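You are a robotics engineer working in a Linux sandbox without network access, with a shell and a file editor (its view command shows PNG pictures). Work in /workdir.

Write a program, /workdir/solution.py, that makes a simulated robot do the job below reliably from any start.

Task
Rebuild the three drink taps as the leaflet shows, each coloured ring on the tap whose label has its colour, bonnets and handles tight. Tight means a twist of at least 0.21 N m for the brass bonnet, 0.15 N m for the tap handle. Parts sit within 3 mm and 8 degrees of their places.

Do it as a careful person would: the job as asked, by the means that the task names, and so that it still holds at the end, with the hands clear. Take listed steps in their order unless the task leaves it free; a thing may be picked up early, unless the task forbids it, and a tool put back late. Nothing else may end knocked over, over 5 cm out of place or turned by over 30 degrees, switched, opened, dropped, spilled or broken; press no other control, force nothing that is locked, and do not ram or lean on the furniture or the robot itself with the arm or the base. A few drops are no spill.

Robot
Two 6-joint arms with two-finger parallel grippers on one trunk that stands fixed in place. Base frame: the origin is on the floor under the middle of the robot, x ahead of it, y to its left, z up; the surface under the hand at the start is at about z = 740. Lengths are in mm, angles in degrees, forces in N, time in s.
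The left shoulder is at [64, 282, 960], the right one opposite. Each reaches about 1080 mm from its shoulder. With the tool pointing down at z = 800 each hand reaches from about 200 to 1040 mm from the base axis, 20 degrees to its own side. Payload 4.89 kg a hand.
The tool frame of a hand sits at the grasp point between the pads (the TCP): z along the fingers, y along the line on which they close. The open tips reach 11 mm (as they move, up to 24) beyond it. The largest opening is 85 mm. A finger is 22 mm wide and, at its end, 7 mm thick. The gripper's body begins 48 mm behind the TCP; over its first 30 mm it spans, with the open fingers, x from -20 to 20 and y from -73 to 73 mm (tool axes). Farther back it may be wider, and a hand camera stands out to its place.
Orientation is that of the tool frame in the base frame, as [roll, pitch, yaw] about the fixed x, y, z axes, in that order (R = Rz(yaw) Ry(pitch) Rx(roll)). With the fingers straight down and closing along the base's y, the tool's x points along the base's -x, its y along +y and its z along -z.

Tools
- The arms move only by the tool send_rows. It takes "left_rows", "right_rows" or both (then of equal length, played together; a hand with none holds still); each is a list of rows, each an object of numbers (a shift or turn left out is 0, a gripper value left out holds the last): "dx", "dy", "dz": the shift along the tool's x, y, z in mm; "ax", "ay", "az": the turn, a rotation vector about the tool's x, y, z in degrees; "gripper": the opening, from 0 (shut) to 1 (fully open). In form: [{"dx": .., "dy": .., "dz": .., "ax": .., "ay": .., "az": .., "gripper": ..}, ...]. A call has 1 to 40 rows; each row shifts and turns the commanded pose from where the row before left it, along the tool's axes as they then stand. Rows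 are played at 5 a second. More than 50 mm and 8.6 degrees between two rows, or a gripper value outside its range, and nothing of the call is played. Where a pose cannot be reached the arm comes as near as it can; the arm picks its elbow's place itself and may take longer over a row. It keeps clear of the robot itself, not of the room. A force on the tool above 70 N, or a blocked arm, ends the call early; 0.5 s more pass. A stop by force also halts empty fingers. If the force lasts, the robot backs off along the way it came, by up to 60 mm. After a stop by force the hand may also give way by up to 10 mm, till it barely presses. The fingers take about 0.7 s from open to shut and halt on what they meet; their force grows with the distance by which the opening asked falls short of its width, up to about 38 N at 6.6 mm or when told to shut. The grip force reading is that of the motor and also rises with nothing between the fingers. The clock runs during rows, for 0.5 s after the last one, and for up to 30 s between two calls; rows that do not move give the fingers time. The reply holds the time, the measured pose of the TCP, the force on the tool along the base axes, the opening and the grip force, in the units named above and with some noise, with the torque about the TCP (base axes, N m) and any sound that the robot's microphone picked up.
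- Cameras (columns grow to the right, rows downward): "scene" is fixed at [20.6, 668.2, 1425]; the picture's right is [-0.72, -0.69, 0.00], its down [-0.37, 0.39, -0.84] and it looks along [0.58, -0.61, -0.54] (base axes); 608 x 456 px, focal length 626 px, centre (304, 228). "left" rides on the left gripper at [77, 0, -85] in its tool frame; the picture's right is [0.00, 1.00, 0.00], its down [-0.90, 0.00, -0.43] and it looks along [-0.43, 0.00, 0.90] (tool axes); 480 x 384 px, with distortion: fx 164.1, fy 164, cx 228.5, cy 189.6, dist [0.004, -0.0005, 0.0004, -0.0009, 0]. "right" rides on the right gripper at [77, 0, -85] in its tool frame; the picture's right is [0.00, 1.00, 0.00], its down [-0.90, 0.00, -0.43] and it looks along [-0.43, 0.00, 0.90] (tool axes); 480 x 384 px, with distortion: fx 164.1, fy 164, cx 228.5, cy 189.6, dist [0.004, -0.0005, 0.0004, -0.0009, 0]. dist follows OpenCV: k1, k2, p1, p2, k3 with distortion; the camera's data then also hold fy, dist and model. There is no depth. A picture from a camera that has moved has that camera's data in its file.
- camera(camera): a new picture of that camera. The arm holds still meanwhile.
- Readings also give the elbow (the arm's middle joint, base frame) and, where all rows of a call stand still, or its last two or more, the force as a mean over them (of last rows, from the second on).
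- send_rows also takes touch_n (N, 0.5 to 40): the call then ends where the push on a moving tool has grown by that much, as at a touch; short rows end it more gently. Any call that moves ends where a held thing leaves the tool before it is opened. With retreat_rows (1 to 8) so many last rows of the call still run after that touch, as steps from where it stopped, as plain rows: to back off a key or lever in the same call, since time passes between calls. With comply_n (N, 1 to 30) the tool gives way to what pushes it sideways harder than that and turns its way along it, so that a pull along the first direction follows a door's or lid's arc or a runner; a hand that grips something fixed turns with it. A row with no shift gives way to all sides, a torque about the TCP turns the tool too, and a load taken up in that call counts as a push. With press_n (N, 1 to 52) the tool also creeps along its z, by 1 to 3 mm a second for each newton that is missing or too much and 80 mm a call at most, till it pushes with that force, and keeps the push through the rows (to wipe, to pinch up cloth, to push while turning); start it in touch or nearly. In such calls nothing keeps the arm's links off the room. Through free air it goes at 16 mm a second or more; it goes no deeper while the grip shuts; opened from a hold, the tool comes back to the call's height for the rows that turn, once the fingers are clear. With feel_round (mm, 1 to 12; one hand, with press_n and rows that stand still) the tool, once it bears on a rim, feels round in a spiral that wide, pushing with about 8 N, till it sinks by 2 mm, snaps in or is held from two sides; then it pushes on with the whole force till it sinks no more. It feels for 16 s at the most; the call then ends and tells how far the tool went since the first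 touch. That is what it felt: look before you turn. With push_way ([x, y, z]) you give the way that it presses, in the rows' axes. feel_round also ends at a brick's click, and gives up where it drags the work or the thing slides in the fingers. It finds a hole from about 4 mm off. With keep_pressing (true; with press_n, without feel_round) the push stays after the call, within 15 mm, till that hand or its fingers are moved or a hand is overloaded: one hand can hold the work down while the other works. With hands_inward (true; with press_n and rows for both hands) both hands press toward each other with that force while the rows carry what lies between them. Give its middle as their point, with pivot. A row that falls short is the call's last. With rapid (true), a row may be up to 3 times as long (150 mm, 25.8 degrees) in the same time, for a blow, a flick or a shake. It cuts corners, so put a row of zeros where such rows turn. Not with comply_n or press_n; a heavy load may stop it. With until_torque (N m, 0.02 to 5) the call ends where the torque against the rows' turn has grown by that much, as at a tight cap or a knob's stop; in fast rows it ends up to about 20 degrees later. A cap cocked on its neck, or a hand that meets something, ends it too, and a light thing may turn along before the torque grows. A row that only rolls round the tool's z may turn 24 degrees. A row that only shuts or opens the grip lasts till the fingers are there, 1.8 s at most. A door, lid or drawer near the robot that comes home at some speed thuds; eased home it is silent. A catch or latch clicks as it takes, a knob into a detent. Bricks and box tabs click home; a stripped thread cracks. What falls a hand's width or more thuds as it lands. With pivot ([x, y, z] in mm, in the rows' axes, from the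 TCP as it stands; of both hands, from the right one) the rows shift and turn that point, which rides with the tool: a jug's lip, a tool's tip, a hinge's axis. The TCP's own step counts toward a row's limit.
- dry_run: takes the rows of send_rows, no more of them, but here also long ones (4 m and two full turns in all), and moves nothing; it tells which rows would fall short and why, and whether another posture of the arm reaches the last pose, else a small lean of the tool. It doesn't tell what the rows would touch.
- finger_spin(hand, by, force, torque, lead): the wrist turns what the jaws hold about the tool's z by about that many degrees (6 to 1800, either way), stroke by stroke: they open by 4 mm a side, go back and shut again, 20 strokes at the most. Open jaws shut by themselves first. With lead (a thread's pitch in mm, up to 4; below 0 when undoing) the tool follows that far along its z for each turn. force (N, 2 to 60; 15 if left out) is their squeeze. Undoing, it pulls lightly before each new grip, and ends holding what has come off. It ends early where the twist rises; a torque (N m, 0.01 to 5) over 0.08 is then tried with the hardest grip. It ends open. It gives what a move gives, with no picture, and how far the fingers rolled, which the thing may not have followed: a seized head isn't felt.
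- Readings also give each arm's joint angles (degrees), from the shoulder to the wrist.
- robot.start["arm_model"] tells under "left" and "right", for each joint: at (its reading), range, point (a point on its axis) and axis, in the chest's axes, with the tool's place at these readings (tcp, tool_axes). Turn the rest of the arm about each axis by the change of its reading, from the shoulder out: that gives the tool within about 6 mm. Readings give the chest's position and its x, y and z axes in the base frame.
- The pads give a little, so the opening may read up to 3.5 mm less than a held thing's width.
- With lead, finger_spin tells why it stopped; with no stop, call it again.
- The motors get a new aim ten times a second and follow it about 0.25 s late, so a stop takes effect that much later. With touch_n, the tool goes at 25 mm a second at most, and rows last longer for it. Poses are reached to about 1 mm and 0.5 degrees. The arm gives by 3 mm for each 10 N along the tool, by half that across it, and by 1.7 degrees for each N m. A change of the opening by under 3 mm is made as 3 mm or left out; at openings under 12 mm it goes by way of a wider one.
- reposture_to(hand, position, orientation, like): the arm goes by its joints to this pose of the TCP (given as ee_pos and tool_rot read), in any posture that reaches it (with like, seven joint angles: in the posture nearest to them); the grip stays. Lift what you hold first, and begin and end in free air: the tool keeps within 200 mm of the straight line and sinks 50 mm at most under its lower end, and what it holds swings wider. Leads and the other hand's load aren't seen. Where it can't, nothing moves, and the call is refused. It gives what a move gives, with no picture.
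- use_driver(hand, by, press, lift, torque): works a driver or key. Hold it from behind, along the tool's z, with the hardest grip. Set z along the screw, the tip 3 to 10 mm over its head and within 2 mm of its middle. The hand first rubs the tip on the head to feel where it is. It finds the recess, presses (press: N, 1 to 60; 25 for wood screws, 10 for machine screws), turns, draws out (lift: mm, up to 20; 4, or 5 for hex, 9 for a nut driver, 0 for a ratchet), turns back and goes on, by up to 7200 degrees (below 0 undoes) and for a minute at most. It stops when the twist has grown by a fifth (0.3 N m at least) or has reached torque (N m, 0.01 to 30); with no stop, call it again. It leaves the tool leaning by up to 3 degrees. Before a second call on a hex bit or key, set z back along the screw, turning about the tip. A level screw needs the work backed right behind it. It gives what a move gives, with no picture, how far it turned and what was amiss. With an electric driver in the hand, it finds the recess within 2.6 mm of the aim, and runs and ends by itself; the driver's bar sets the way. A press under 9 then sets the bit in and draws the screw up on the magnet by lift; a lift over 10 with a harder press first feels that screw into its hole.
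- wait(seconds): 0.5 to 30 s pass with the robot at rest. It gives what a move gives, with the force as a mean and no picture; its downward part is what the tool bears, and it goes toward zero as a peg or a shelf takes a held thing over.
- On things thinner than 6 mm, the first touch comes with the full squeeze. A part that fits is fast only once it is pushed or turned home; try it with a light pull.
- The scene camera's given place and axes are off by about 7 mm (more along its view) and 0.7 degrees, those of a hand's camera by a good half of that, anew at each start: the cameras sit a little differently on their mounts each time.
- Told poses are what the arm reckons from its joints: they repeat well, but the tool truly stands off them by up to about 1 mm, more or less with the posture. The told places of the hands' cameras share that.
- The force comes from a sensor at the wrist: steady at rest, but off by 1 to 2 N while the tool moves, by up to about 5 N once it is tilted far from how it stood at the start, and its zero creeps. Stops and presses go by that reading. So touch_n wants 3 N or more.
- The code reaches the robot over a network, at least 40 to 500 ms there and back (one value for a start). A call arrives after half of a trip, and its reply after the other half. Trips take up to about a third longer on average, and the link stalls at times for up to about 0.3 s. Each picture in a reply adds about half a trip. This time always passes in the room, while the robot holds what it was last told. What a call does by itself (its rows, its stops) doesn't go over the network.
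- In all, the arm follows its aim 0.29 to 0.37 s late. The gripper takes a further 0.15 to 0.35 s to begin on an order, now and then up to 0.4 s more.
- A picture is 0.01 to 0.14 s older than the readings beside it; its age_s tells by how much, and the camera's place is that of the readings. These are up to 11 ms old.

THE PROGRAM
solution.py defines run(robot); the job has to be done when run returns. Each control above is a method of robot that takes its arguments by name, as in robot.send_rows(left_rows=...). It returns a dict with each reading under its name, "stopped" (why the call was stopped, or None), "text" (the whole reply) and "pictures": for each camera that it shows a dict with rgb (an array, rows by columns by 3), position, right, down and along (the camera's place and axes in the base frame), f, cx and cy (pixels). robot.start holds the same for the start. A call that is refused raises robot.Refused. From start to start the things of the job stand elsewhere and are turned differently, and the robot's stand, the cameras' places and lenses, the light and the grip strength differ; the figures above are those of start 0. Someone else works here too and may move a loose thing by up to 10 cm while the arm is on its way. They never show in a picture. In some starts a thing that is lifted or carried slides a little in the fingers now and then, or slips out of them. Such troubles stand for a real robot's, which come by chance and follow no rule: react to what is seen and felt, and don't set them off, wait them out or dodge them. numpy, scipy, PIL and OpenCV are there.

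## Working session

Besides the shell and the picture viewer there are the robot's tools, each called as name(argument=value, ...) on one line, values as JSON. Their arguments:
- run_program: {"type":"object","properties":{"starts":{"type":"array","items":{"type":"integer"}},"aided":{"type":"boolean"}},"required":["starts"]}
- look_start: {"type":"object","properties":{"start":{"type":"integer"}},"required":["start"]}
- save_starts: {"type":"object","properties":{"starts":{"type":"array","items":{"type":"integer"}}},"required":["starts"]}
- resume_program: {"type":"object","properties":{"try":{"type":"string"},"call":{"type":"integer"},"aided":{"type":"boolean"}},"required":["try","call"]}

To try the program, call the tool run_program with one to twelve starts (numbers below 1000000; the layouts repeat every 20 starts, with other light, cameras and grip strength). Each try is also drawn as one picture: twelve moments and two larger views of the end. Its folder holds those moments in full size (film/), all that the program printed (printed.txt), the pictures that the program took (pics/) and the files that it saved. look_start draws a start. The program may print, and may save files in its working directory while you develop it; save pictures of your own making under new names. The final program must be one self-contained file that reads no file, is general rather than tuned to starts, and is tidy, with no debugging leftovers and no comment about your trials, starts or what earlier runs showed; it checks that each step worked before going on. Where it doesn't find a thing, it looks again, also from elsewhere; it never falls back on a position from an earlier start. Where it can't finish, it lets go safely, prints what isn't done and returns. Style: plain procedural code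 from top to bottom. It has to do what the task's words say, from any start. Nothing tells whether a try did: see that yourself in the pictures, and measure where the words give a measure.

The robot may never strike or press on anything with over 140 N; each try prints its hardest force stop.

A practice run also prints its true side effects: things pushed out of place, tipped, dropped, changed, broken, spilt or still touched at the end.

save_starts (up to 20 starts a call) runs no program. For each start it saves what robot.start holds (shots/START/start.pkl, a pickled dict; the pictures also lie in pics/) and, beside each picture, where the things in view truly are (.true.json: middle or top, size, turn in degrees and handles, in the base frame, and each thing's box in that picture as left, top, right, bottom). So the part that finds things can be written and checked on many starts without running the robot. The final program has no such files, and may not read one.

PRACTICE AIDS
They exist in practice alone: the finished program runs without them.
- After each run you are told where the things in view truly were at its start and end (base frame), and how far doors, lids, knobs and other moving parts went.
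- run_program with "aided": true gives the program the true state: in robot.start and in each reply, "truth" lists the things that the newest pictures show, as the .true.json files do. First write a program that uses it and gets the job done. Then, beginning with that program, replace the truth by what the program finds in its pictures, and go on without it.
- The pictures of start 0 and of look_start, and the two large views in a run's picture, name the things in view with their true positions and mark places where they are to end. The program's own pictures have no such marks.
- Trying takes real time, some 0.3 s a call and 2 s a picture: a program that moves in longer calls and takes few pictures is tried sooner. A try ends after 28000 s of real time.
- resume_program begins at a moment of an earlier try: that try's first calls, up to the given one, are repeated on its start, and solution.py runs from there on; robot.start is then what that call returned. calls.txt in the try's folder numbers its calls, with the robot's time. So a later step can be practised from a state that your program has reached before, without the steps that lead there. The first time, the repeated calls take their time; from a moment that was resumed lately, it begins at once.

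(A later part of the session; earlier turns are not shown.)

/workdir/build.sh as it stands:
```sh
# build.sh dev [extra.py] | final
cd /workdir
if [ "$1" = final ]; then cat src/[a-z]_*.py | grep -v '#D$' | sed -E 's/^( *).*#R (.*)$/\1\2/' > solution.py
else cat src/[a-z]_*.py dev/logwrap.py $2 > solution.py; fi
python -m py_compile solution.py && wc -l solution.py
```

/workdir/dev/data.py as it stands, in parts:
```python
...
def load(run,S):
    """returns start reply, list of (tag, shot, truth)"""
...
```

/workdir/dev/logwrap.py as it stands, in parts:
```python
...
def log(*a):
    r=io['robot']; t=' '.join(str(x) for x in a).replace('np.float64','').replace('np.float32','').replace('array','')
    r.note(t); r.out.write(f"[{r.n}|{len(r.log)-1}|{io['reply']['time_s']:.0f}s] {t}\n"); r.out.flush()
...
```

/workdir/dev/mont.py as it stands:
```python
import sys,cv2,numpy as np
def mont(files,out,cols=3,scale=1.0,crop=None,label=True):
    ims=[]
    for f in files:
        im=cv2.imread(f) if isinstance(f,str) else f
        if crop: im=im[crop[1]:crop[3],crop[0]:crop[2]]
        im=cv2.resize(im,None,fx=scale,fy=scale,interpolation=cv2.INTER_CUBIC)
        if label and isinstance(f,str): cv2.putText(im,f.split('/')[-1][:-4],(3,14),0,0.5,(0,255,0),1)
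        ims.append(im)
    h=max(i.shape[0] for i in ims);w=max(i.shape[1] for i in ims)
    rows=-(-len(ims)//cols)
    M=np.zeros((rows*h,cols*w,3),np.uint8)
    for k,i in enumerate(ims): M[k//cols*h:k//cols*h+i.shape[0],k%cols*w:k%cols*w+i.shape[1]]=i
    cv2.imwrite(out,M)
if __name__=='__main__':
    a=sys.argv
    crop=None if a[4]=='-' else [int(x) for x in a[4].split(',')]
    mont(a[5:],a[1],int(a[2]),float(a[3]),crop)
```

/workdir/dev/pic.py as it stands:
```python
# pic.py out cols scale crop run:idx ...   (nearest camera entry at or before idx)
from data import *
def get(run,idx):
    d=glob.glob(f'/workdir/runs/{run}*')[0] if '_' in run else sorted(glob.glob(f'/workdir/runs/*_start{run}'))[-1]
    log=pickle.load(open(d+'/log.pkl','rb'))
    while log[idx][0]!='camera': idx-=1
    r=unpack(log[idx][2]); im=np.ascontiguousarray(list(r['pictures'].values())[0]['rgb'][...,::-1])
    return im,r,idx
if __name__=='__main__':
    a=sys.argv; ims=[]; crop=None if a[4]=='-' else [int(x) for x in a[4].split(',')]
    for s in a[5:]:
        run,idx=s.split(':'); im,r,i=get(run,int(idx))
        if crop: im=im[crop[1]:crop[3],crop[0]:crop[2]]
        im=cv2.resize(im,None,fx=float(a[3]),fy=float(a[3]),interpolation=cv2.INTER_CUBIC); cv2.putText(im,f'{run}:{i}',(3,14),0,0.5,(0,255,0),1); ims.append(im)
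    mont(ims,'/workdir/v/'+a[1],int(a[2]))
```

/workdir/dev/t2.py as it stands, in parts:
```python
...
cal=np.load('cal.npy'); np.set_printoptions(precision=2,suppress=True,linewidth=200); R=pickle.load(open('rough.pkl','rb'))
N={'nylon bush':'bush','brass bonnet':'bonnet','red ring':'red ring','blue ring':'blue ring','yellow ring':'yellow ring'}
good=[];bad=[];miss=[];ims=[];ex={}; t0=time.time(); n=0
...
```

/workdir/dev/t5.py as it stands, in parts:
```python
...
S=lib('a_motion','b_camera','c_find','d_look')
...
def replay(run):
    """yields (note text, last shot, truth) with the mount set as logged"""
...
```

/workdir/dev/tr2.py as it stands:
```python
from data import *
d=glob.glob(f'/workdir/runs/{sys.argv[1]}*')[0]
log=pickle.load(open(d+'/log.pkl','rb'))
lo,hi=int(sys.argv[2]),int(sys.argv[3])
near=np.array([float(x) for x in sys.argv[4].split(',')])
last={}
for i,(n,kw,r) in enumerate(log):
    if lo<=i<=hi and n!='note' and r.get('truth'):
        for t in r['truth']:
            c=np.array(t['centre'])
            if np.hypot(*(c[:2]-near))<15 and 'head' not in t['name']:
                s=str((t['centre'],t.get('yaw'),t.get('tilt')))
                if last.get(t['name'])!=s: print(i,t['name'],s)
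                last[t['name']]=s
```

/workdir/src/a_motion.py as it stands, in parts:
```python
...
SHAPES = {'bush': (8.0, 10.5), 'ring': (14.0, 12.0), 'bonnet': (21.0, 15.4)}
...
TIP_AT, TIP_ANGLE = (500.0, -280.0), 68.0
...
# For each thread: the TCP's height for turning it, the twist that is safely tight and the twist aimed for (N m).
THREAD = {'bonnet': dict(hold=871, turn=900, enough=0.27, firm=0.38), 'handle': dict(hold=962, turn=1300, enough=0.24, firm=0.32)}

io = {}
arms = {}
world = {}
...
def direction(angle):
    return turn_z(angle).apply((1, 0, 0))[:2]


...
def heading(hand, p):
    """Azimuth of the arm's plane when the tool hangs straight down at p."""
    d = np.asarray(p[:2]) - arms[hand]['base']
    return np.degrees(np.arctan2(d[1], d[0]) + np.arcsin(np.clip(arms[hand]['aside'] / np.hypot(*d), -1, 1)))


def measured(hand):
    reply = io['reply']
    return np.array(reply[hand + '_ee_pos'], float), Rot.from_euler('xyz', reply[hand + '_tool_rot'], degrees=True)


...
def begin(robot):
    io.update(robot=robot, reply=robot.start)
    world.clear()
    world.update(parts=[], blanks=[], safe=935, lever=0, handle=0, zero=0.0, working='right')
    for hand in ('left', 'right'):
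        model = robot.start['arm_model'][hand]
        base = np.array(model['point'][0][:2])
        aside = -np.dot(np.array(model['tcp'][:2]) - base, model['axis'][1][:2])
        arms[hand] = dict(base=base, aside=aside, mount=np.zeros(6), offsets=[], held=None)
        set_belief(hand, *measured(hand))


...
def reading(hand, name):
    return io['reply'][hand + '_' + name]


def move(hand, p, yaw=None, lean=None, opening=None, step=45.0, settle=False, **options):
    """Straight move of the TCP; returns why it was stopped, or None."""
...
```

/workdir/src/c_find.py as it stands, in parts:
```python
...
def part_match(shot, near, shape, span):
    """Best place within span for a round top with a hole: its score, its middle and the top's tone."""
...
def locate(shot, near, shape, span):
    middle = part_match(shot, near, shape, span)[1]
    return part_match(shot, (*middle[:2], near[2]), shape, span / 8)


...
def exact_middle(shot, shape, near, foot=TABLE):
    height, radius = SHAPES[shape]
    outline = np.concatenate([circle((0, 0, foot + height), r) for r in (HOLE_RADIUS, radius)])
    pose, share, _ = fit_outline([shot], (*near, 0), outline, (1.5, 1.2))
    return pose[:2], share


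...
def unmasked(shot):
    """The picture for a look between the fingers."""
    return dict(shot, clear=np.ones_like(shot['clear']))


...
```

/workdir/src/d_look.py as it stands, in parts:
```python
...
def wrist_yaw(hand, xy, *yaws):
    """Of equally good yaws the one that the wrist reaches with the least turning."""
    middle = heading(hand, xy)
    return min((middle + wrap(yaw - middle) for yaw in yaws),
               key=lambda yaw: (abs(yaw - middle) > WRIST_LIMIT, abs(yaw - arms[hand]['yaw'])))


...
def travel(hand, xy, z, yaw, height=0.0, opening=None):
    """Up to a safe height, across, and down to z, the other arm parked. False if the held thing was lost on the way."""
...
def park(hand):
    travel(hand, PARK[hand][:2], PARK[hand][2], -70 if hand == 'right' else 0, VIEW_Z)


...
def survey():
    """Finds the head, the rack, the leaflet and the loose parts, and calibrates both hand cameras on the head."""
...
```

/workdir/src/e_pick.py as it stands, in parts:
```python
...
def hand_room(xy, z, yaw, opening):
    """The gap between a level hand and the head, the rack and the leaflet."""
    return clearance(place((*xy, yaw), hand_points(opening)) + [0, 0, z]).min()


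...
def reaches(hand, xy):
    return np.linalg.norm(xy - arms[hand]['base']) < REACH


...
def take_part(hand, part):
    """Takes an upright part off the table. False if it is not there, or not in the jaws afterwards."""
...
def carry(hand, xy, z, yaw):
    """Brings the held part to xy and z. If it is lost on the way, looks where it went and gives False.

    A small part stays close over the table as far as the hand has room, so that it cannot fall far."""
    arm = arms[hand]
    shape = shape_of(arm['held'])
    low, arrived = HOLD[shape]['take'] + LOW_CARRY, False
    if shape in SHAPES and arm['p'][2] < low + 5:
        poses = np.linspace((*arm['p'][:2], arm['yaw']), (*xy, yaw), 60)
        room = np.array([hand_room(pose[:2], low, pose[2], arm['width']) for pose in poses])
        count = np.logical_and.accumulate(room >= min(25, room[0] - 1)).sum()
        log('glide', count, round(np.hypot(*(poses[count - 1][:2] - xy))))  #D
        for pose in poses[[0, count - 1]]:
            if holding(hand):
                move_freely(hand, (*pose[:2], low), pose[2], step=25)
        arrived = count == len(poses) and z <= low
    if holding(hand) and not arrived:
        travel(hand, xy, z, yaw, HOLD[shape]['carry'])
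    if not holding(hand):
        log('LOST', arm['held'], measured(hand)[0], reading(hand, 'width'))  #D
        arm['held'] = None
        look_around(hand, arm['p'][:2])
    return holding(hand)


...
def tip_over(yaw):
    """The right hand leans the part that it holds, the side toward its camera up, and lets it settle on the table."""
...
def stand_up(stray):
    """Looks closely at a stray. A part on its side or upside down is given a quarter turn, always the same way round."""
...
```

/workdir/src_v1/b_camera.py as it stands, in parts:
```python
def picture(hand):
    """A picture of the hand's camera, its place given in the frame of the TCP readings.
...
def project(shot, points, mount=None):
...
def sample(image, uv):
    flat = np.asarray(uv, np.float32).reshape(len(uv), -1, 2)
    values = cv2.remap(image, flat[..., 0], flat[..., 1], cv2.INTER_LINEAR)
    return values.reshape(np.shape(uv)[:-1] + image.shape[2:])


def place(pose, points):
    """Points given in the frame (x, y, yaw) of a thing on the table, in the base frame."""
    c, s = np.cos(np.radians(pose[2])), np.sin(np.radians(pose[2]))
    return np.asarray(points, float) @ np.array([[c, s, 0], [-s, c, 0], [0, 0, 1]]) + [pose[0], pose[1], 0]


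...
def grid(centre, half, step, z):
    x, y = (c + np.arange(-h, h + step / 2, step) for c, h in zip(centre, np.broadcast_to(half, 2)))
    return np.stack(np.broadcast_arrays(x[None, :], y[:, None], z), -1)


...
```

View /workdir/v/a.png

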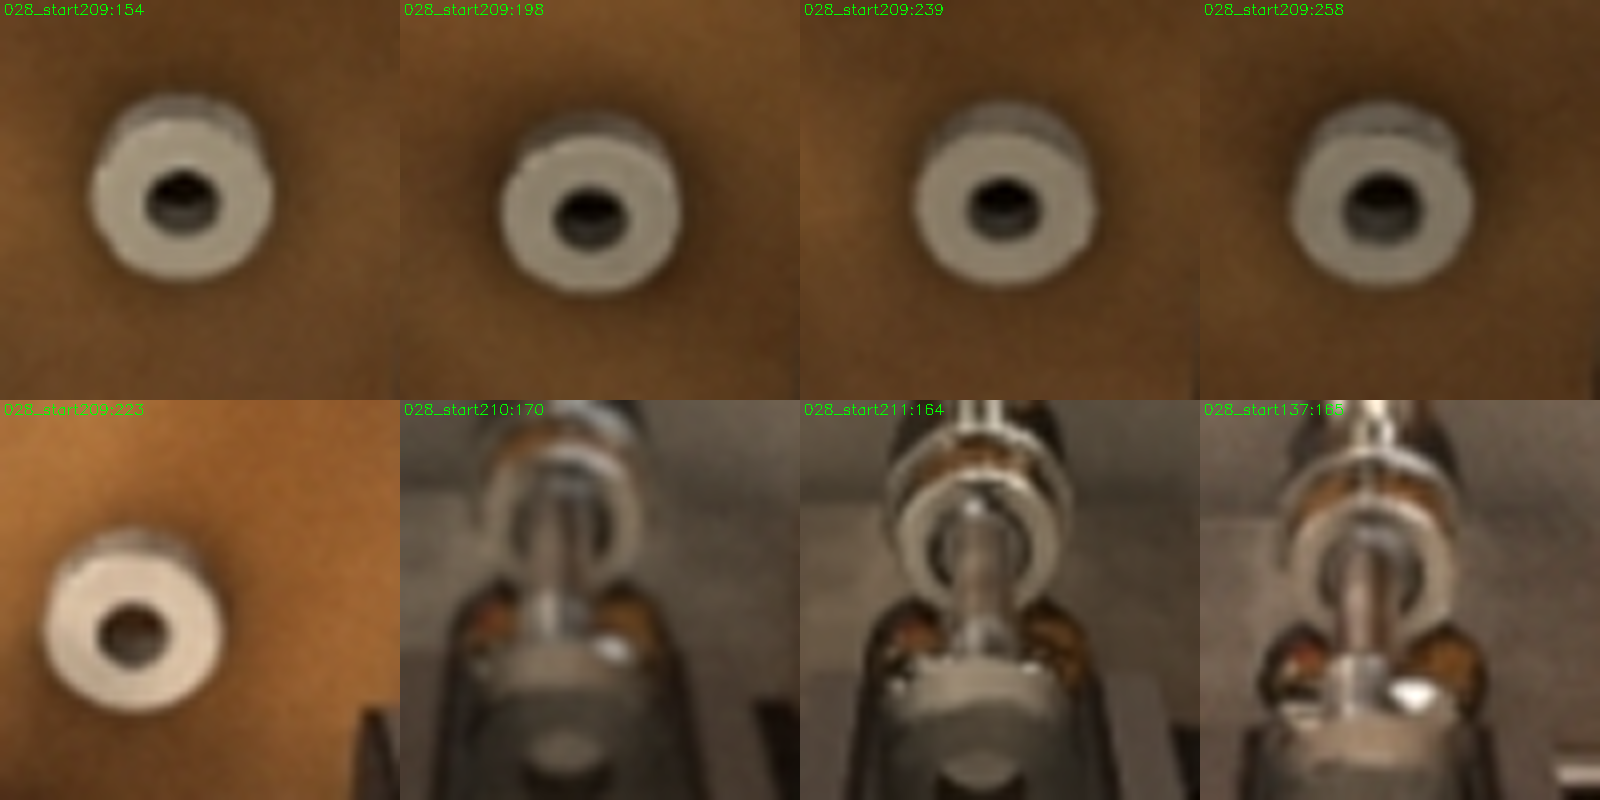

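View /workdir/v/b.png

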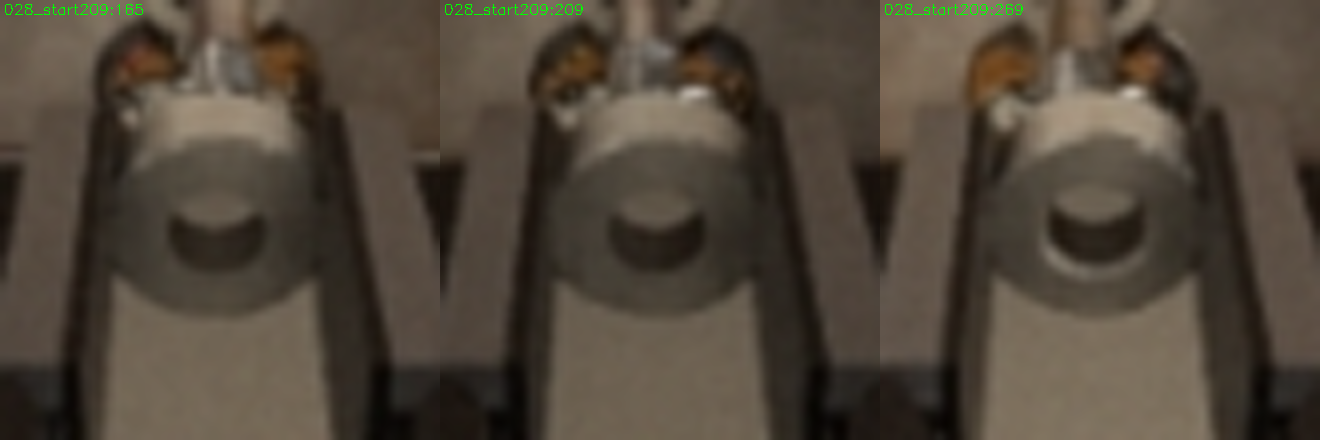

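```bash
cd /workdir && grep -E "SET|take " runs/027_start207/log.txt | cut -c1-170; grep -E "SET|take " runs/027_start208/log.txt | cut -c1-170
```

```text
[83|88|124s] take right bonnet [ 477.75 -290.5 ] [ 0.77 -0.16] 19 0.93 0.92 yellow
[98|107|147s] SET bonnet 0 [372.0, -313.0, 756.0] 90 -69.28480905840391
[122|134|182s] SET bonnet 1 [378.0, -313.0, 750.0] 180 -69.22611068237696
[146|161|217s] SET bonnet 2 [378.0, -313.0, 756.0] 90 -69.10978773883377
[170|188|253s] SET bonnet 3 [378.0, -313.0, 750.0] 0 -69.16147011539711
[184|203|273s] take right bonnet [ 378. -313.] [-0.29 -0.55] 25 0.94 0.79 yellow
[197|219|292s] take right yellow ring [ 533.5 -276. ] [ 0.67 -0.52] 41 0.89 0.94 yellow
[212|238|315s] SET yellow ring 0 [380.0, -310.0, 751.0] 90 -69.34515909375116
[236|265|351s] SET yellow ring 1 [376.0, -307.0, 754.0] 158 -69.14653510212698
[250|280|371s] take right yellow ring [ 376. -307.] [-0.96 -1.17] 31 0.89 1.0 yellow
[263|296|390s] take right blue ring [ 592.75 -198.5 ] [ 1.46 -1.41] 19 0.92 0.92 blue
[278|315|413s] SET blue ring 0 [594.0, -200.0, 747.0] 0 -69.30126924664278
[295|334|437s] SET blue ring 1 [594.0, -200.0, 747.0] 0 -69.30049629594674
[309|349|456s] take right blue ring [ 594. -200.] [-1.62  9.12] 19 0.05 0.0 yellow
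[83|88|124s] take right bonnet [ 488.75 -308.75] [0.04 0.05] 102 0.8 0.98 yellow
[98|107|146s] SET bonnet 0 [497.0, -253.0, 756.0] 90 -69.32945158686748
[122|134|181s] SET bonnet 1 [487.0, -262.0, 750.0] 180 -69.33744949392444
[146|161|215s] SET bonnet 2 [488.0, -260.0, 756.0] 90 -69.17808771520252
[170|188|250s] SET bonnet 3 [487.0, -258.0, 750.0] 0 -69.41792743363524
[184|203|271s] take right bonnet [ 487. -258.] [0.09 0.38] 104 0.85 0.96 yellow
[197|219|289s] take right yellow ring [ 612.75 -206.  ] [ 0.08 -0.3 ] 103 0.85 0.92 yellow
[212|238|312s] SET yellow ring 0 [489.0, -255.0, 751.0] 90 -69.3819828870824
[236|265|348s] SET yellow ring 1 [485.0, -253.0, 753.0] 158 -69.2060779369478
[250|280|368s] take right yellow ring [ 485. -253.] [0.17 0.67] 104 0.89 0.98 yellow
[263|296|387s] take right blue ring [ 533.25 -113.75] [-0.35 -0.34] 104 0.82 0.96 blue
[278|315|410s] SET blue ring 0 [490.0, -254.0, 751.0] 90 -69.10496387554312
[302|342|445s] SET blue ring 1 [486.0, -258.0, 747.0] 180 -69.41312304135833
[316|357|465s] take right blue ring [ 486. -258.] [0.58 0.41] 104 0.89 0.96 blue
```

```bash
cd /workdir/dev && python pic.py a.png 3 8 200,166,264,226 027_start207:219 027_start208:219 027_start208:296 027_start207:280 027_start208:280 027_start208:357; python tr2.py 028_start209 230 262 650,-160; python tr2.py 028_start209 230 262 620,-150
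```

```text
246 nylon bush ([657.0, -162.0, 744.0], 9.0, 180)
```

View /workdir/v/a.png

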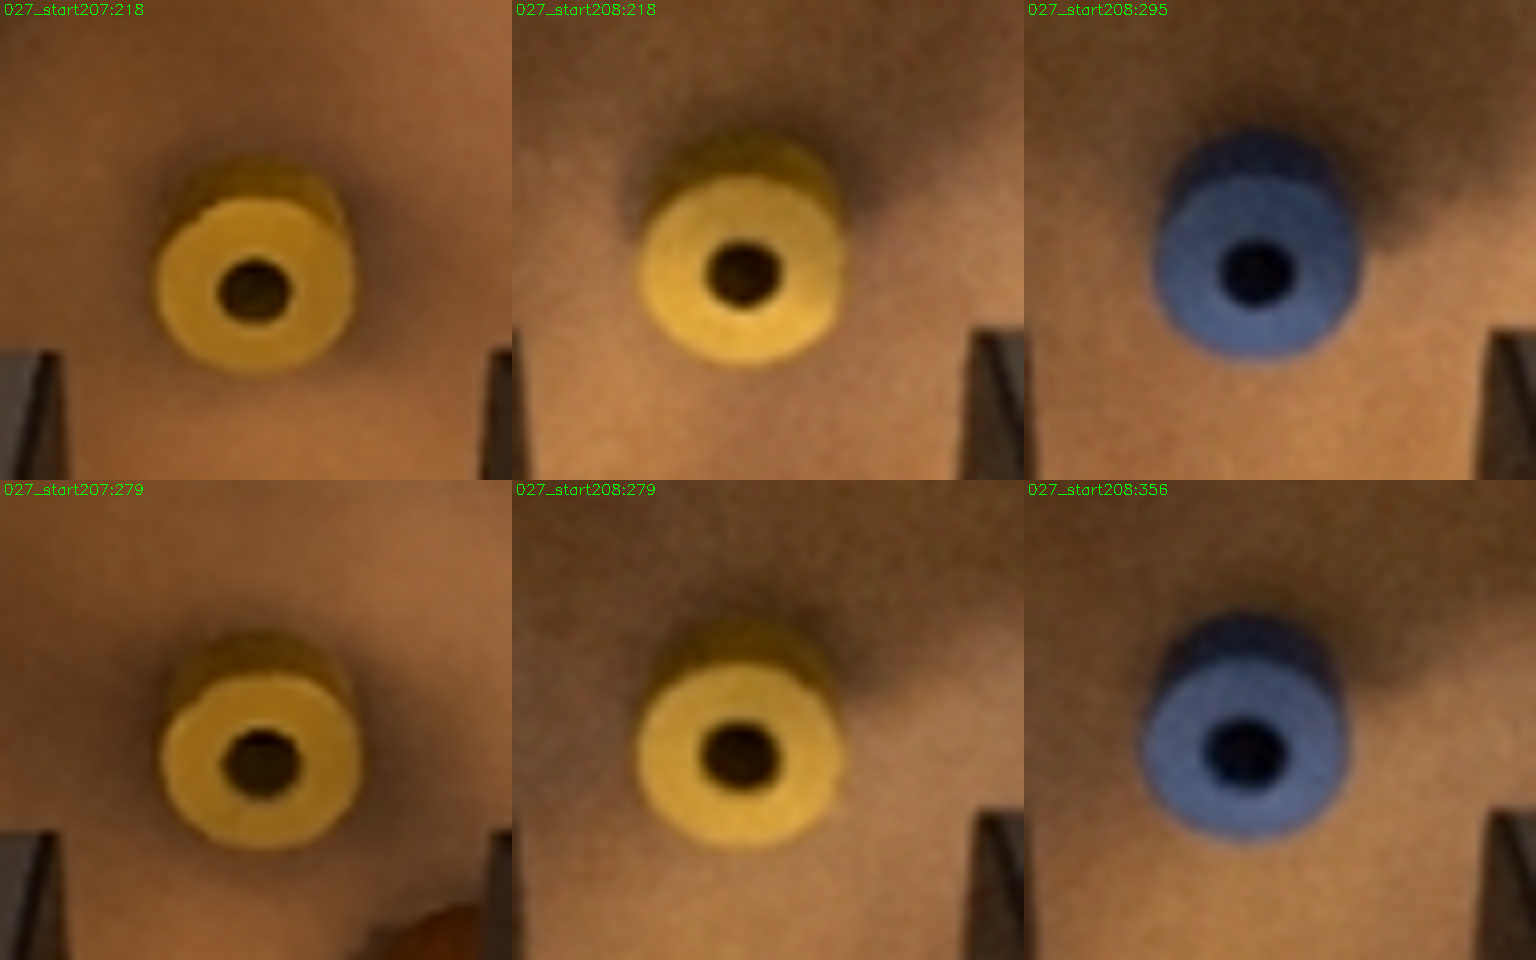

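```bash
cd /workdir/dev && cat data.py t5.py; ls ../runs | wc -l; du -sh ../runs; nproc
```

```text
import pickle,glob,sys,json
sys.path.insert(0,'/workdir/dev')
import numpy as np,cv2
from mont import mont
class FakeRobot:
    def __init__(s,start): s.start=start
def unpack(r):
    r=dict(r)
    if r.get('pictures'): r['pictures']={k:dict(v,rgb=cv2.imdecode(v['rgb'],1) if v['rgb'].ndim<3 else v['rgb']) for k,v in r['pictures'].items()}
    return r
def load(run,S):
    """returns start reply, list of (tag, shot, truth)"""
    log=pickle.load(open(run+'/log.pkl','rb'))
    rb=FakeRobot(unpack(log[0][2])); S.begin(rb); out=[]; tag=None
    for n,kw,r in log[1:]:
        if n=='note': tag=kw[0]; continue
        if n=='camera':
            r=unpack(r); rb.camera=lambda camera,r=r: r
            if kw['camera']=='scene': out.append((tag,r['pictures']['scene'],r.get('truth'))); continue
            sh=S.picture(kw['camera']); sh['width']=S.io['reply'][kw['camera']+'_width']; out.append((tag,sh,r.get('truth')))
        else: S.io['reply']=r
    return rb.start,out
RUNS=sorted(glob.glob('/workdir/runs/01[89]_start*'),key=lambda s:s[-3:])
def lib(*names):
    import types
    S=types.ModuleType('S')
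    for n in names: exec(compile(open(f'/workdir/src/{n}.py').read(),n,'exec'),S.__dict__)
    return S
from data import *
import re
np.set_printoptions(precision=1,suppress=True,linewidth=200)
S=lib('a_motion','b_camera','c_find','d_look')
def nums(s): return [float(x) for x in re.findall(r'-?\d+\.?\d*(?:e[-+]?\d+)?',s)]
def replay(run):
    """yields (note text, last shot, truth) with the mount set as logged"""
    log=pickle.load(open(run+'/log.pkl','rb')); rb=FakeRobot(unpack(log[0][2])); S.begin(rb); S.world.clear(); sh=T=None
    for i,(n,kw,r) in enumerate(log[1:],1):
        if n=='camera':
            if kw['camera']=='scene': continue
            r=unpack(r); rb.camera=lambda camera,r=r: r; sh=S.picture(kw['camera']); T=r.get('truth'); yield i,'camera',sh,T
        elif n=='note':
            if kw[0].startswith('calibrated'):
                v=nums(kw[0]); S.world['head']=np.array(v[:3]); S.arms['left']['mount']=np.array(v[4:10])
            if kw[0].startswith('right calibrated'): S.arms['right']['mount']=np.array(nums(kw[0])[4:10])
            if kw[0].startswith('rough'): S.world.update({k:np.array(v) for k,v in eval(kw[0][6:]).items() if v is not None})
            yield i,kw[0],sh,T
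        else: S.io['reply']=r
if __name__=='__main__':
  for run in sorted(glob.glob('/workdir/runs/02[02]_start*')):
    out=[]; sh_all=[]
    for i,t,sh,T in replay(run):
        if re.match(r'head \d',t):
            k=int(t[5]); res=[]
            for reaches in ((1.5,1.2),(4,2,1.5)):
                pose,share,_=S.fit_outline([sh],S.world['head'],S.head_outline(False),reaches)
                res.append((share,np.hypot(*(S.place(pose,(S.TAP_X[k],0,0))[:2]-S.tap_at(k))),pose))
            sh_all.append(res[0][0])
            if abs(res[0][1]-res[1][1])>0.5 or res[0][0]<0.75: out.append(f'{i}: n {res[0][0]:.2f} {res[0][1]:.1f} w {res[1][0]:.2f} {res[1][1]:.1f}')
            best=max(res,key=lambda r:r[0])
            if best[1]>0.6: S.world['head']=best[2]
        if t.startswith('rack ['): S.world['rack']=np.array(nums(t)[:3])
        if t.startswith('rack near'):
            res=[]
            for reaches in ((1.5,1.2),(3,2)):
                pose,share,_=S.fit_outline([sh],S.world['rack'],S.rack_outline(sh,S.world['rack']),reaches)
                res.append((share,np.hypot(*(pose-S.world['rack'])[:2])))
            if max(res[0][1],res[1][1])>1.5 or res[0][0]<0.45: out.append(f'R{i}: n {res[0][0]:.2f} {res[0][1]:.1f} w {res[1][0]:.2f} {res[1][1]:.1f}')
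    print(run[-3:],f'min {min(sh_all):.2f}',' | '.join(out))
70
2.6G	../runs
2
```

```bash
cd /workdir/dev && cat > t10.py <<'EOF'
# gather rectified top patches of bushes and rings (on the table / in hand)
from t5 import *
out=[]
for run in sys.argv[2:]:
    kind=None; n=0
    for i,t,sh,T in replay(run):
        if t.startswith('== '): kind=t[3:-2]
        m=re.match(r'take (left|right) (bush|\w+ ring) ',t)
        where=None
        if m and T:
            k=m.group(2); shape=k.split()[-1]; u=S.unmasked(sh)
            score,mid,_=S.locate(u,(*sh['tcp'][:2],740),shape,12); foot=740; where='table'
            if score<0.6: continue
        elif (t.startswith('in hand') or t.startswith('HELD')) and T and kind.split()[-1] in ('bush','ring'):
            k=kind; shape=k.split()[-1]; u=S.unmasked(sh); foot=sh['tcp'][2]-(25 if shape=='bush' else 26)
            score,mid,_=S.part_match(u,(*sh['tcp'][:2],foot),shape,6); where='hand'
        if where:
            xy,share=S.exact_middle(u,shape,mid[:2],foot)
            tt=[x for x in T if k in x['name'] and np.hypot(*(np.array(x['centre'][:2])-xy))<12]
            tilt=max([x['tilt'] for x in tt],default=-1)
            yaw=np.degrees(np.arctan2(-sh['tool'][1,0],-sh['tool'][0,0]))
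            pts=S.place((*xy,yaw),S.grid((0,0),16,0.25,foot+S.SHAPES[shape][0]))
            out.append(dict(run=run[-12:],i=i,kind=k,where=where,tilt=tilt,share=share,score=score,patch=S.sample(sh['rgb'].astype(np.float32),S.project(u,pts)),
                            shot={a:(b if a!='rgb' else b) for a,b in sh.items() if a not in ('smooth','tone','clear')},mount=S.arms[sh['hand']]['mount'].copy(),foot=foot,xy=xy,wood=S.arms[sh['hand']]['wood']))
pickle.dump(out,open(sys.argv[1],'wb')); print(len(out))
EOF
(python t10.py /tmp/p1.pkl ../runs/022_start* ../runs/027_* > /tmp/o1 2>&1 &  python t10.py /tmp/p2.pkl ../runs/026_start* ../runs/028_* > /tmp/o2 2>&1; wait); cat /tmp/o1 /tmp/o2
```

```text
168
240
```

```bash
cd /workdir/dev && cat > t11.py <<'EOF'
from data import *
np.set_printoptions(precision=2,suppress=True,linewidth=200)
P=pickle.load(open('/tmp/p1.pkl','rb'))+pickle.load(open('/tmp/p2.pkl','rb'))
def polar(p,rs,angs):
    g=p['patch'].max(2).astype(np.float32)
    x=64+4*rs[:,None]*np.cos(np.radians(angs)); y=64+4*rs[:,None]*np.sin(np.radians(angs))
    return cv2.remap(g,x.astype(np.float32),y.astype(np.float32),cv2.INTER_LINEAR)
rs=np.arange(2,9.01,0.25)
for kind in ('bush','blue ring','red ring','yellow ring'):
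    rows=[]
    for p in P:
        if p['where']=='table' and p['kind']==kind:
            pr=polar(p,rs,np.arange(0,360,10)).mean(1); top=pr[(rs>=7)&(rs<=8)].mean(); hole=pr[rs<=2.5].mean()
            n=(pr-hole)/(top-hole); R=2+((1-n)[rs<=7]).sum()*0.25-0.125
            rows.append((R,p['tilt'],p['run'],p['i']))
    rows.sort(); up=[r[0] for r in rows if r[1]<20]
    print(kind,len(up),np.percentile(up,[0,5,50,95,100]),[(round(r[0],2),)+r[1:] for r in rows if r[1]>=20])
ims=[]
for p in P:
    if p['where']=='hand' and (p['tilt']>20 or hash((p['i'],))%3==0):
        im=np.clip(p['patch']*(170/np.percentile(p['patch'][32:96,32:96],98)),0,255).astype(np.uint8)[...,::-1].copy()
        cv2.putText(im,f"{p['run'][-3:]} {p['tilt']}",(1,10),0,0.35,(0,255,0),1); ims.append(im)
print(len(ims)); mont(ims[:72],'/workdir/v/a.png',12)
EOF
python t11.py
```

```text
bush 120 [4.08 4.12 4.25 4.41 4.49] [(np.float32(4.74), 180, '028_start209', 259)]
blue ring 39 [4.14 4.18 4.27 4.43 4.46] [(np.float32(4.46), 180, '022_start131', 460), (np.float32(4.62), 180, '027_start208', 357)]
red ring 35 [4.2  4.22 4.31 4.42 4.45] []
yellow ring 39 [4.13 4.19 4.27 4.44 4.51] []
66
```

View /workdir/v/a.png

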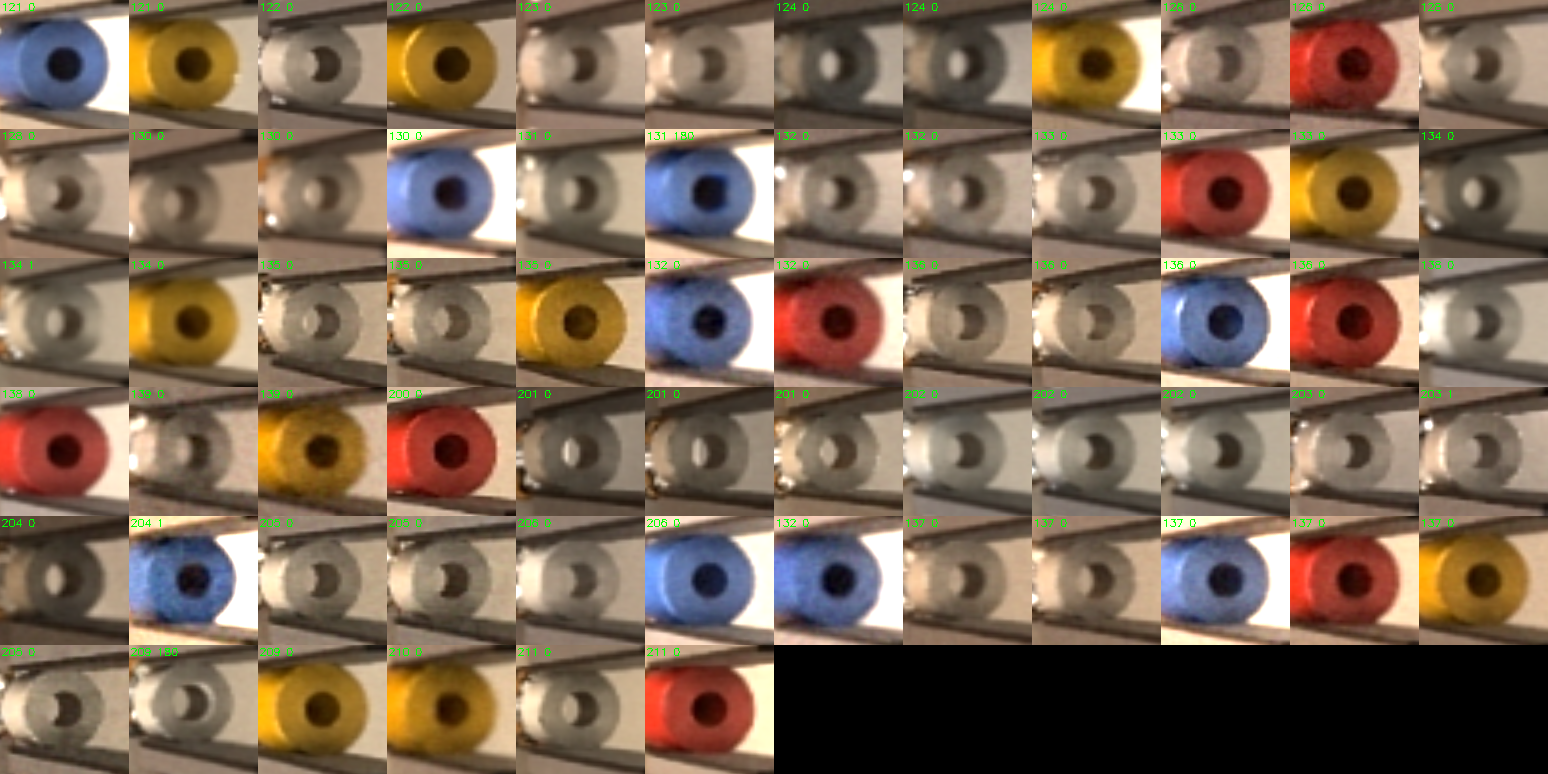

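```bash
cd /workdir/dev && cat > t12.py <<'EOF'
from data import *
np.set_printoptions(precision=2,suppress=True,linewidth=200)
P=pickle.load(open('/tmp/p1.pkl','rb'))+pickle.load(open('/tmp/p2.pkl','rb'))
def polar(p,rs,angs,gam):
    g=(p['patch'].max(2).astype(np.float32)/255)**gam
    x=64+4*rs[:,None]*np.cos(np.radians(angs)); y=64+4*rs[:,None]*np.sin(np.radians(angs))
    return cv2.remap(g,x.astype(np.float32),y.astype(np.float32),cv2.INTER_LINEAR)
rs=np.arange(2,9.01,0.25)
from collections import defaultdict
D=defaultdict(list)
for p in P:
    if p['where']=='table':
        pr=polar(p,rs,np.arange(0,360,10),float(sys.argv[1])).mean(1); top=pr[(rs>=7)&(rs<=8)].mean(); hole=pr[rs<=2.5].mean()
        n=(pr-hole)/(top-hole); R=2+((1-n)[rs<=7]).sum()*0.25-0.125
        D[p['run'],p['shot']['hand']].append(f"{p['kind'][0] if p['kind']!='bush' else 'w'}{R:.2f}{'*' if p['tilt']>20 else ''}")
for k,v in D.items(): print(k[0][-3:],k[1][0],' '.join(v))
EOF
python t12.py 1
```

```text
121 r w4.28 w4.32 w4.32 b4.31
121 l w4.25 w4.27 w4.30 b4.33 r4.38 y4.36
122 l w4.34 w4.38 w4.30 b4.37 r4.35 y4.27
122 r w4.46 w4.45 y4.51
123 l w4.18 w4.22 w4.15 b4.25 r4.26 y4.24
123 r w4.16 b4.24 b4.24 r4.26 y4.19
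124 l w4.22 w4.14 w4.12 b4.19 r4.28 y4.19
124 r y4.30
126 l w4.31 w4.24 w4.32 b4.22 r4.24 y4.25
126 r w4.49
128 l w4.23 w4.28 w4.17 b4.21 r4.20 y4.22
128 r w4.38 w4.36
130 l w4.14 w4.14 w4.13 b4.23 r4.25 y4.19
130 r b4.26
131 l w4.12 w4.08 w4.12 b4.19 b4.46* r4.22 y4.22
131 r w4.27 r4.37
132 l w4.14 w4.15 w4.14
133 l w4.20 w4.19 w4.16 b4.27 r4.28 y4.22
133 r w4.19 b4.20 y4.19
134 l w4.21 w4.12 w4.11 b4.18 r4.26 y4.21
134 r w4.18 r4.23
135 l w4.38 w4.42 w4.31 b4.45 r4.45 y4.40
135 r b4.40
207 r y4.34
208 r y4.25 b4.28 b4.62*
132 l w4.13 w4.08 w4.12 b4.22 r4.26
132 r y4.44
136 l w4.28 w4.39 w4.31 b4.43 r4.42 y4.42
136 r w4.38 w4.32 b4.26 r4.30
137 l w4.22 w4.26 w4.22
137 r w4.36
138 l w4.21 w4.19 w4.15 b4.18 r4.28 y4.26
138 r w4.23 w4.30
139 l w4.20 w4.18 w4.10 b4.23 r4.32 y4.20
200 l w4.39 w4.40 w4.36 b4.42 r4.35 y4.38
200 r w4.35 w4.36
201 r w4.37 w4.41 w4.41 b4.46
201 l w4.31 w4.31 w4.22 b4.37 r4.37 y4.36
202 l w4.22 w4.22 w4.21 b4.23 r4.29 y4.26
202 r w4.24 w4.24 w4.25 y4.21
203 l w4.31 w4.27 w4.30 b4.32 r4.33 y4.34
203 r b4.35 r4.31 y4.35
204 l w4.29 w4.22 w4.14 b4.22 r4.33 y4.24
204 r y4.25
205 l w4.38 w4.41 w4.30 b4.41 r4.43
205 r y4.44
206 l w4.28 w4.26 w4.33 b4.37 r4.32 y4.28
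206 r w4.31
132 l w4.17 w4.12 w4.13 b4.14 r4.21 y4.13
132 r y4.44
137 l w4.20 w4.27 w4.24 b4.32 r4.39 y4.36
137 r w4.40
205 l w4.36 w4.24 w4.33 b4.40 r4.34 y4.36
205 r y4.39
209 l w4.25 w4.17 w4.29 w4.74* b4.32 r4.37 y4.35
209 r w4.36 w4.31 r4.35
210 l w4.13 w4.08 w4.18 b4.22 r4.29 y4.26
210 r b4.34
211 l w4.25 w4.26 w4.26 b4.34 r4.39 y4.33
211 r w4.37 r4.30
```

```bash
cd /workdir && python - <<'EOF'
import re
s=open('src/e_pick.py').read()
s=s.replace("""        log('LOST', arm['held'], measured(hand)[0], reading(hand, 'width'))  #D
        arm['held'] = None
""","""        log('LOST', arm['held'], measured(hand)[0], reading(hand, 'width'))  #D
        world['fallen'].add(arm['held'])
        arm['held'] = None
""")
open('src/e_pick.py','w').write(s)
s=open('src/a_motion.py').read()
s=s.replace("world.update(parts=[], blanks=[], safe","world.update(parts=[], blanks=[], fallen=set(), safe")
s=s.replace("turn=900","turn=720").replace("turn=1300","turn=1080")
open('src/a_motion.py','w').write(s)
EOF
cat > dev/x4.py <<'EOF'
def true_of(kind,near):
    ts=[t for t in io['robot'].truth if kind in t['name']]
    return min(ts,key=lambda t:np.hypot(*(np.array(t['centre'][:2])-near)))
def inspect(kind,at):
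    for hand in ('right','left'):
        if not reaches(hand,at): continue
        for z,lean in ((790,0),(772,0),(775,-20)):
            off=77 if lean==0 else 92
            views=[(at+off*direction(yaw),yaw) for yaw in heading(hand,at)+np.array([150,-150,120,-120,90,-90])]
            views=[v for v in views if hand_room(v[0],z,v[1],10)>25 and all(np.hypot(*(v[0]-p['at']))>45 for p in world['parts'])]
            if not views: log('no view'); continue
            xy,yaw=views[0]; yaw=wrist_yaw(hand,xy,yaw)
            if z==790: travel(hand,xy,z,yaw,opening=14)
            else: move(hand,(*xy,z),yaw,lean=Rot.from_euler('y',lean,degrees=True),settle=True)
            picture(hand); t=true_of(kind,at)
            log('INSPECT',hand,kind,z,lean,t['centre'],t['tilt'])
        move(hand,arms[hand]['p']+[0,0,30],settle=True)
def main(robot):
    begin(robot); survey()
    for kind in ('bush','red ring','blue ring','yellow ring'):
        part=min((p for p in world['parts'] if p['kind']==kind and not p.get('done')),key=lambda p:np.hypot(*(p['at']-TIP_AT)))
        if not reaches('right',part['at']): continue
        inspect(kind,part['at'])
        log('==',kind,0)
        if not take_part('right',part): continue
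        tip_over(heading('right',TIP_AT)-70)
        for k in range(2):
            t=true_of(kind,arms['right']['p'][:2]); at=np.array(t['centre'][:2])
            log('SET',kind,t['centre'],t['tilt'],[(p['kind'],p['at'].round()) for p in world['parts'] if np.hypot(*(p['at']-at))<40])
            if not 45<t['tilt']<135: break
            near=[p for p in world['parts'] if np.hypot(*(p['at']-at))<25]
            stand_up(near[0] if near else dict(kind='x',at=at))
        inspect(kind,at)
    park(world['working'])
EOF
sh build.sh dev dev/x4.py
```

```text
1166 solution.py
```

run_program(starts=[131,124,135,130], aided=true)

```text
start 131: the program ran to its end; ended at 579 s after 342 calls; force stops 0; side effects: none; picture: runs/029_start131/film.png
truly, at the start (base frame, mm): tap head middle [733.0, 110.0, 796.0], turned -100.0 degrees; tap lever middle [617.0, 321.0, 777.0], turned -59.0 degrees; nylon bush middle [568.0, 230.0, 744.0], turned 70.0 degrees; blue ring middle [648.0, -146.0, 747.0], turned 60.0 degrees; tap lever middle [668.0, 353.0, 777.0], turned -59.0 degrees; nylon bush middle [702.0, -163.0, 744.0], turned 166.0 degrees; red ring middle [655.0, -202.0, 747.0], turned 133.0 degrees; tap lever middle [719.0, 384.0, 777.0], turned -59.0 degrees; nylon bush middle [529.0, -187.0, 744.0], turned 47.0 degrees; yellow ring middle [580.0, 10.0, 747.0], turned 114.0 degrees; brass bonnet middle [800.0, -89.0, 750.0], turned 113.0 degrees; tap handle middle [585.0, 372.0, 810.0], turned 121.0 degrees; brass bonnet middle [804.0, -246.0, 750.0], turned -109.0 degrees; tap handle middle [636.0, 404.0, 810.0], turned 121.0 degrees; brass bonnet middle [524.0, 29.0, 750.0], turned 34.0 degrees; tap handle middle [688.0, 435.0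, 810.0], turned 121.0 degrees
truly, at the end (base frame, mm):

start 124: the program ran to its end; ended at 503 s after 314 calls; force stops 0; side effects: none; picture: runs/029_start124/film.png
truly, at the start (base frame, mm): tap head middle [591.0, 26.0, 796.0], turned 79.0 degrees; tap lever middle [479.0, 277.0, 777.0], turned -112.0 degrees; nylon bush middle [447.0, 123.0, 744.0], turned -179.0 degrees; blue ring middle [639.0, -165.0, 747.0], turned 17.0 degrees; tap lever middle [534.0, 254.0, 777.0], turned -112.0 degrees; nylon bush middle [584.0, -257.0, 744.0], turned 81.0 degrees; red ring middle [431.0, -109.0, 747.0], turned -113.0 degrees; tap lever middle [590.0, 232.0, 777.0], turned -112.0 degrees; nylon bush middle [799.0, 73.0, 744.0], turned 88.0 degrees; yellow ring middle [701.0, -167.0, 747.0], turned 2.0 degrees; brass bonnet middle [360.0, -143.0, 750.0], turned 81.0 degrees; tap handle middle [502.0, 333.0, 810.0], turned 68.0 degrees; brass bonnet middle [519.0, -229.0, 750.0], turned 150.0 degrees; tap handle middle [557.0, 310.0, 810.0], turned 68.0 degrees; brass bonnet middle [522.0, -287.0, 750.0], turned 151.0 degrees; tap handle middle [613.0, 287.0, 810.0], turned 68.0 degrees
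truly, at the end (base frame, mm):

start 135: the program ran to its end; ended at 639 s after 363 calls; force stops 0; side effects: none; picture: runs/029_start135/film.png
truly, at the start (base frame, mm): tap head middle [614.0, 68.0, 796.0], turned -93.0 degrees; tap lever middle [564.0, 286.0, 777.0], turned -76.0 degrees; nylon bush middle [498.0, 49.0, 744.0], turned 6.0 degrees; blue ring middle [661.0, -375.0, 747.0], turned -162.0 degrees; tap lever middle [623.0, 300.0, 777.0], turned -76.0 degrees; nylon bush middle [370.0, -122.0, 744.0], turned -69.0 degrees; red ring middle [638.0, -180.0, 747.0], turned -87.0 degrees; tap lever middle [681.0, 314.0, 777.0], turned -76.0 degrees; nylon bush middle [501.0, -124.0, 744.0], turned 108.0 degrees; yellow ring middle [426.0, -164.0, 747.0], turned -2.0 degrees; brass bonnet middle [412.0, 18.0, 750.0], turned -145.0 degrees; tap handle middle [550.0, 345.0, 810.0], turned 104.0 degrees; brass bonnet middle [564.0, -115.0, 750.0], turned 82.0 degrees; tap handle middle [609.0, 359.0, 810.0], turned 104.0 degrees; brass bonnet middle [474.0, -342.0, 750.0], turned 118.0 degrees; tap handle middle [667.0, 373.0, 810.0], turned 104.0 degrees
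truly, at the end (base frame, mm):

start 130: the program ran to its end; ended at 520 s after 322 calls; force stops 0; side effects: none; picture: runs/029_start130/film.png
truly, at the start (base frame, mm): tap head middle [670.0, 90.0, 796.0], turned -90.0 degrees; tap lever middle [664.0, 285.0, 777.0], turned -86.0 degrees; nylon bush middle [677.0, -97.0, 744.0], turned 70.0 degrees; blue ring middle [602.0, -319.0, 747.0], turned 172.0 degrees; tap lever middle [724.0, 289.0, 777.0], turned -86.0 degrees; red ring middle [545.0, -92.0, 747.0], turned 33.0 degrees; tap lever middle [784.0, 293.0, 777.0], turned -86.0 degrees; nylon bush middle [476.0, 33.0, 744.0], turned -161.0 degrees; yellow ring middle [450.0, 80.0, 747.0], turned -107.0 degrees; brass bonnet middle [538.0, -293.0, 750.0], turned 75.0 degrees; tap handle middle [660.0, 345.0, 810.0], turned 94.0 degrees; brass bonnet middle [561.0, -205.0, 750.0], turned 61.0 degrees; tap handle middle [720.0, 349.0, 810.0], turned 94.0 degrees; brass bonnet middle [720.0, -190.0, 750.0], turned -93.0 degrees; tap handle middle [780.0, 353.0, 810.0], turned 94.0 degrees; drying rack middle [722.0, 319.0, 758.0], turned -86.0 degrees
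truly, at the end (base frame, mm): tap head middle [670.0, 90.0, 796.0], turned -90.0 degrees; tap lever middle [664.0, 285.0, 777.0], turned -86.0 degrees; brass bonnet middle [549.0, -295.0, 750.0], turned 67.0 degrees; tap handle middle [660.0, 345.0, 810.0], turned 94.0 degrees; tap handle middle [720.0, 349.0, 810.0], turned 94.0 degrees; tap handle middle [780.0, 353.0, 810.0], turned 94.0 degrees; catch cup middle [565.0, 660.0, 769.0], turned -90.0 degrees
```

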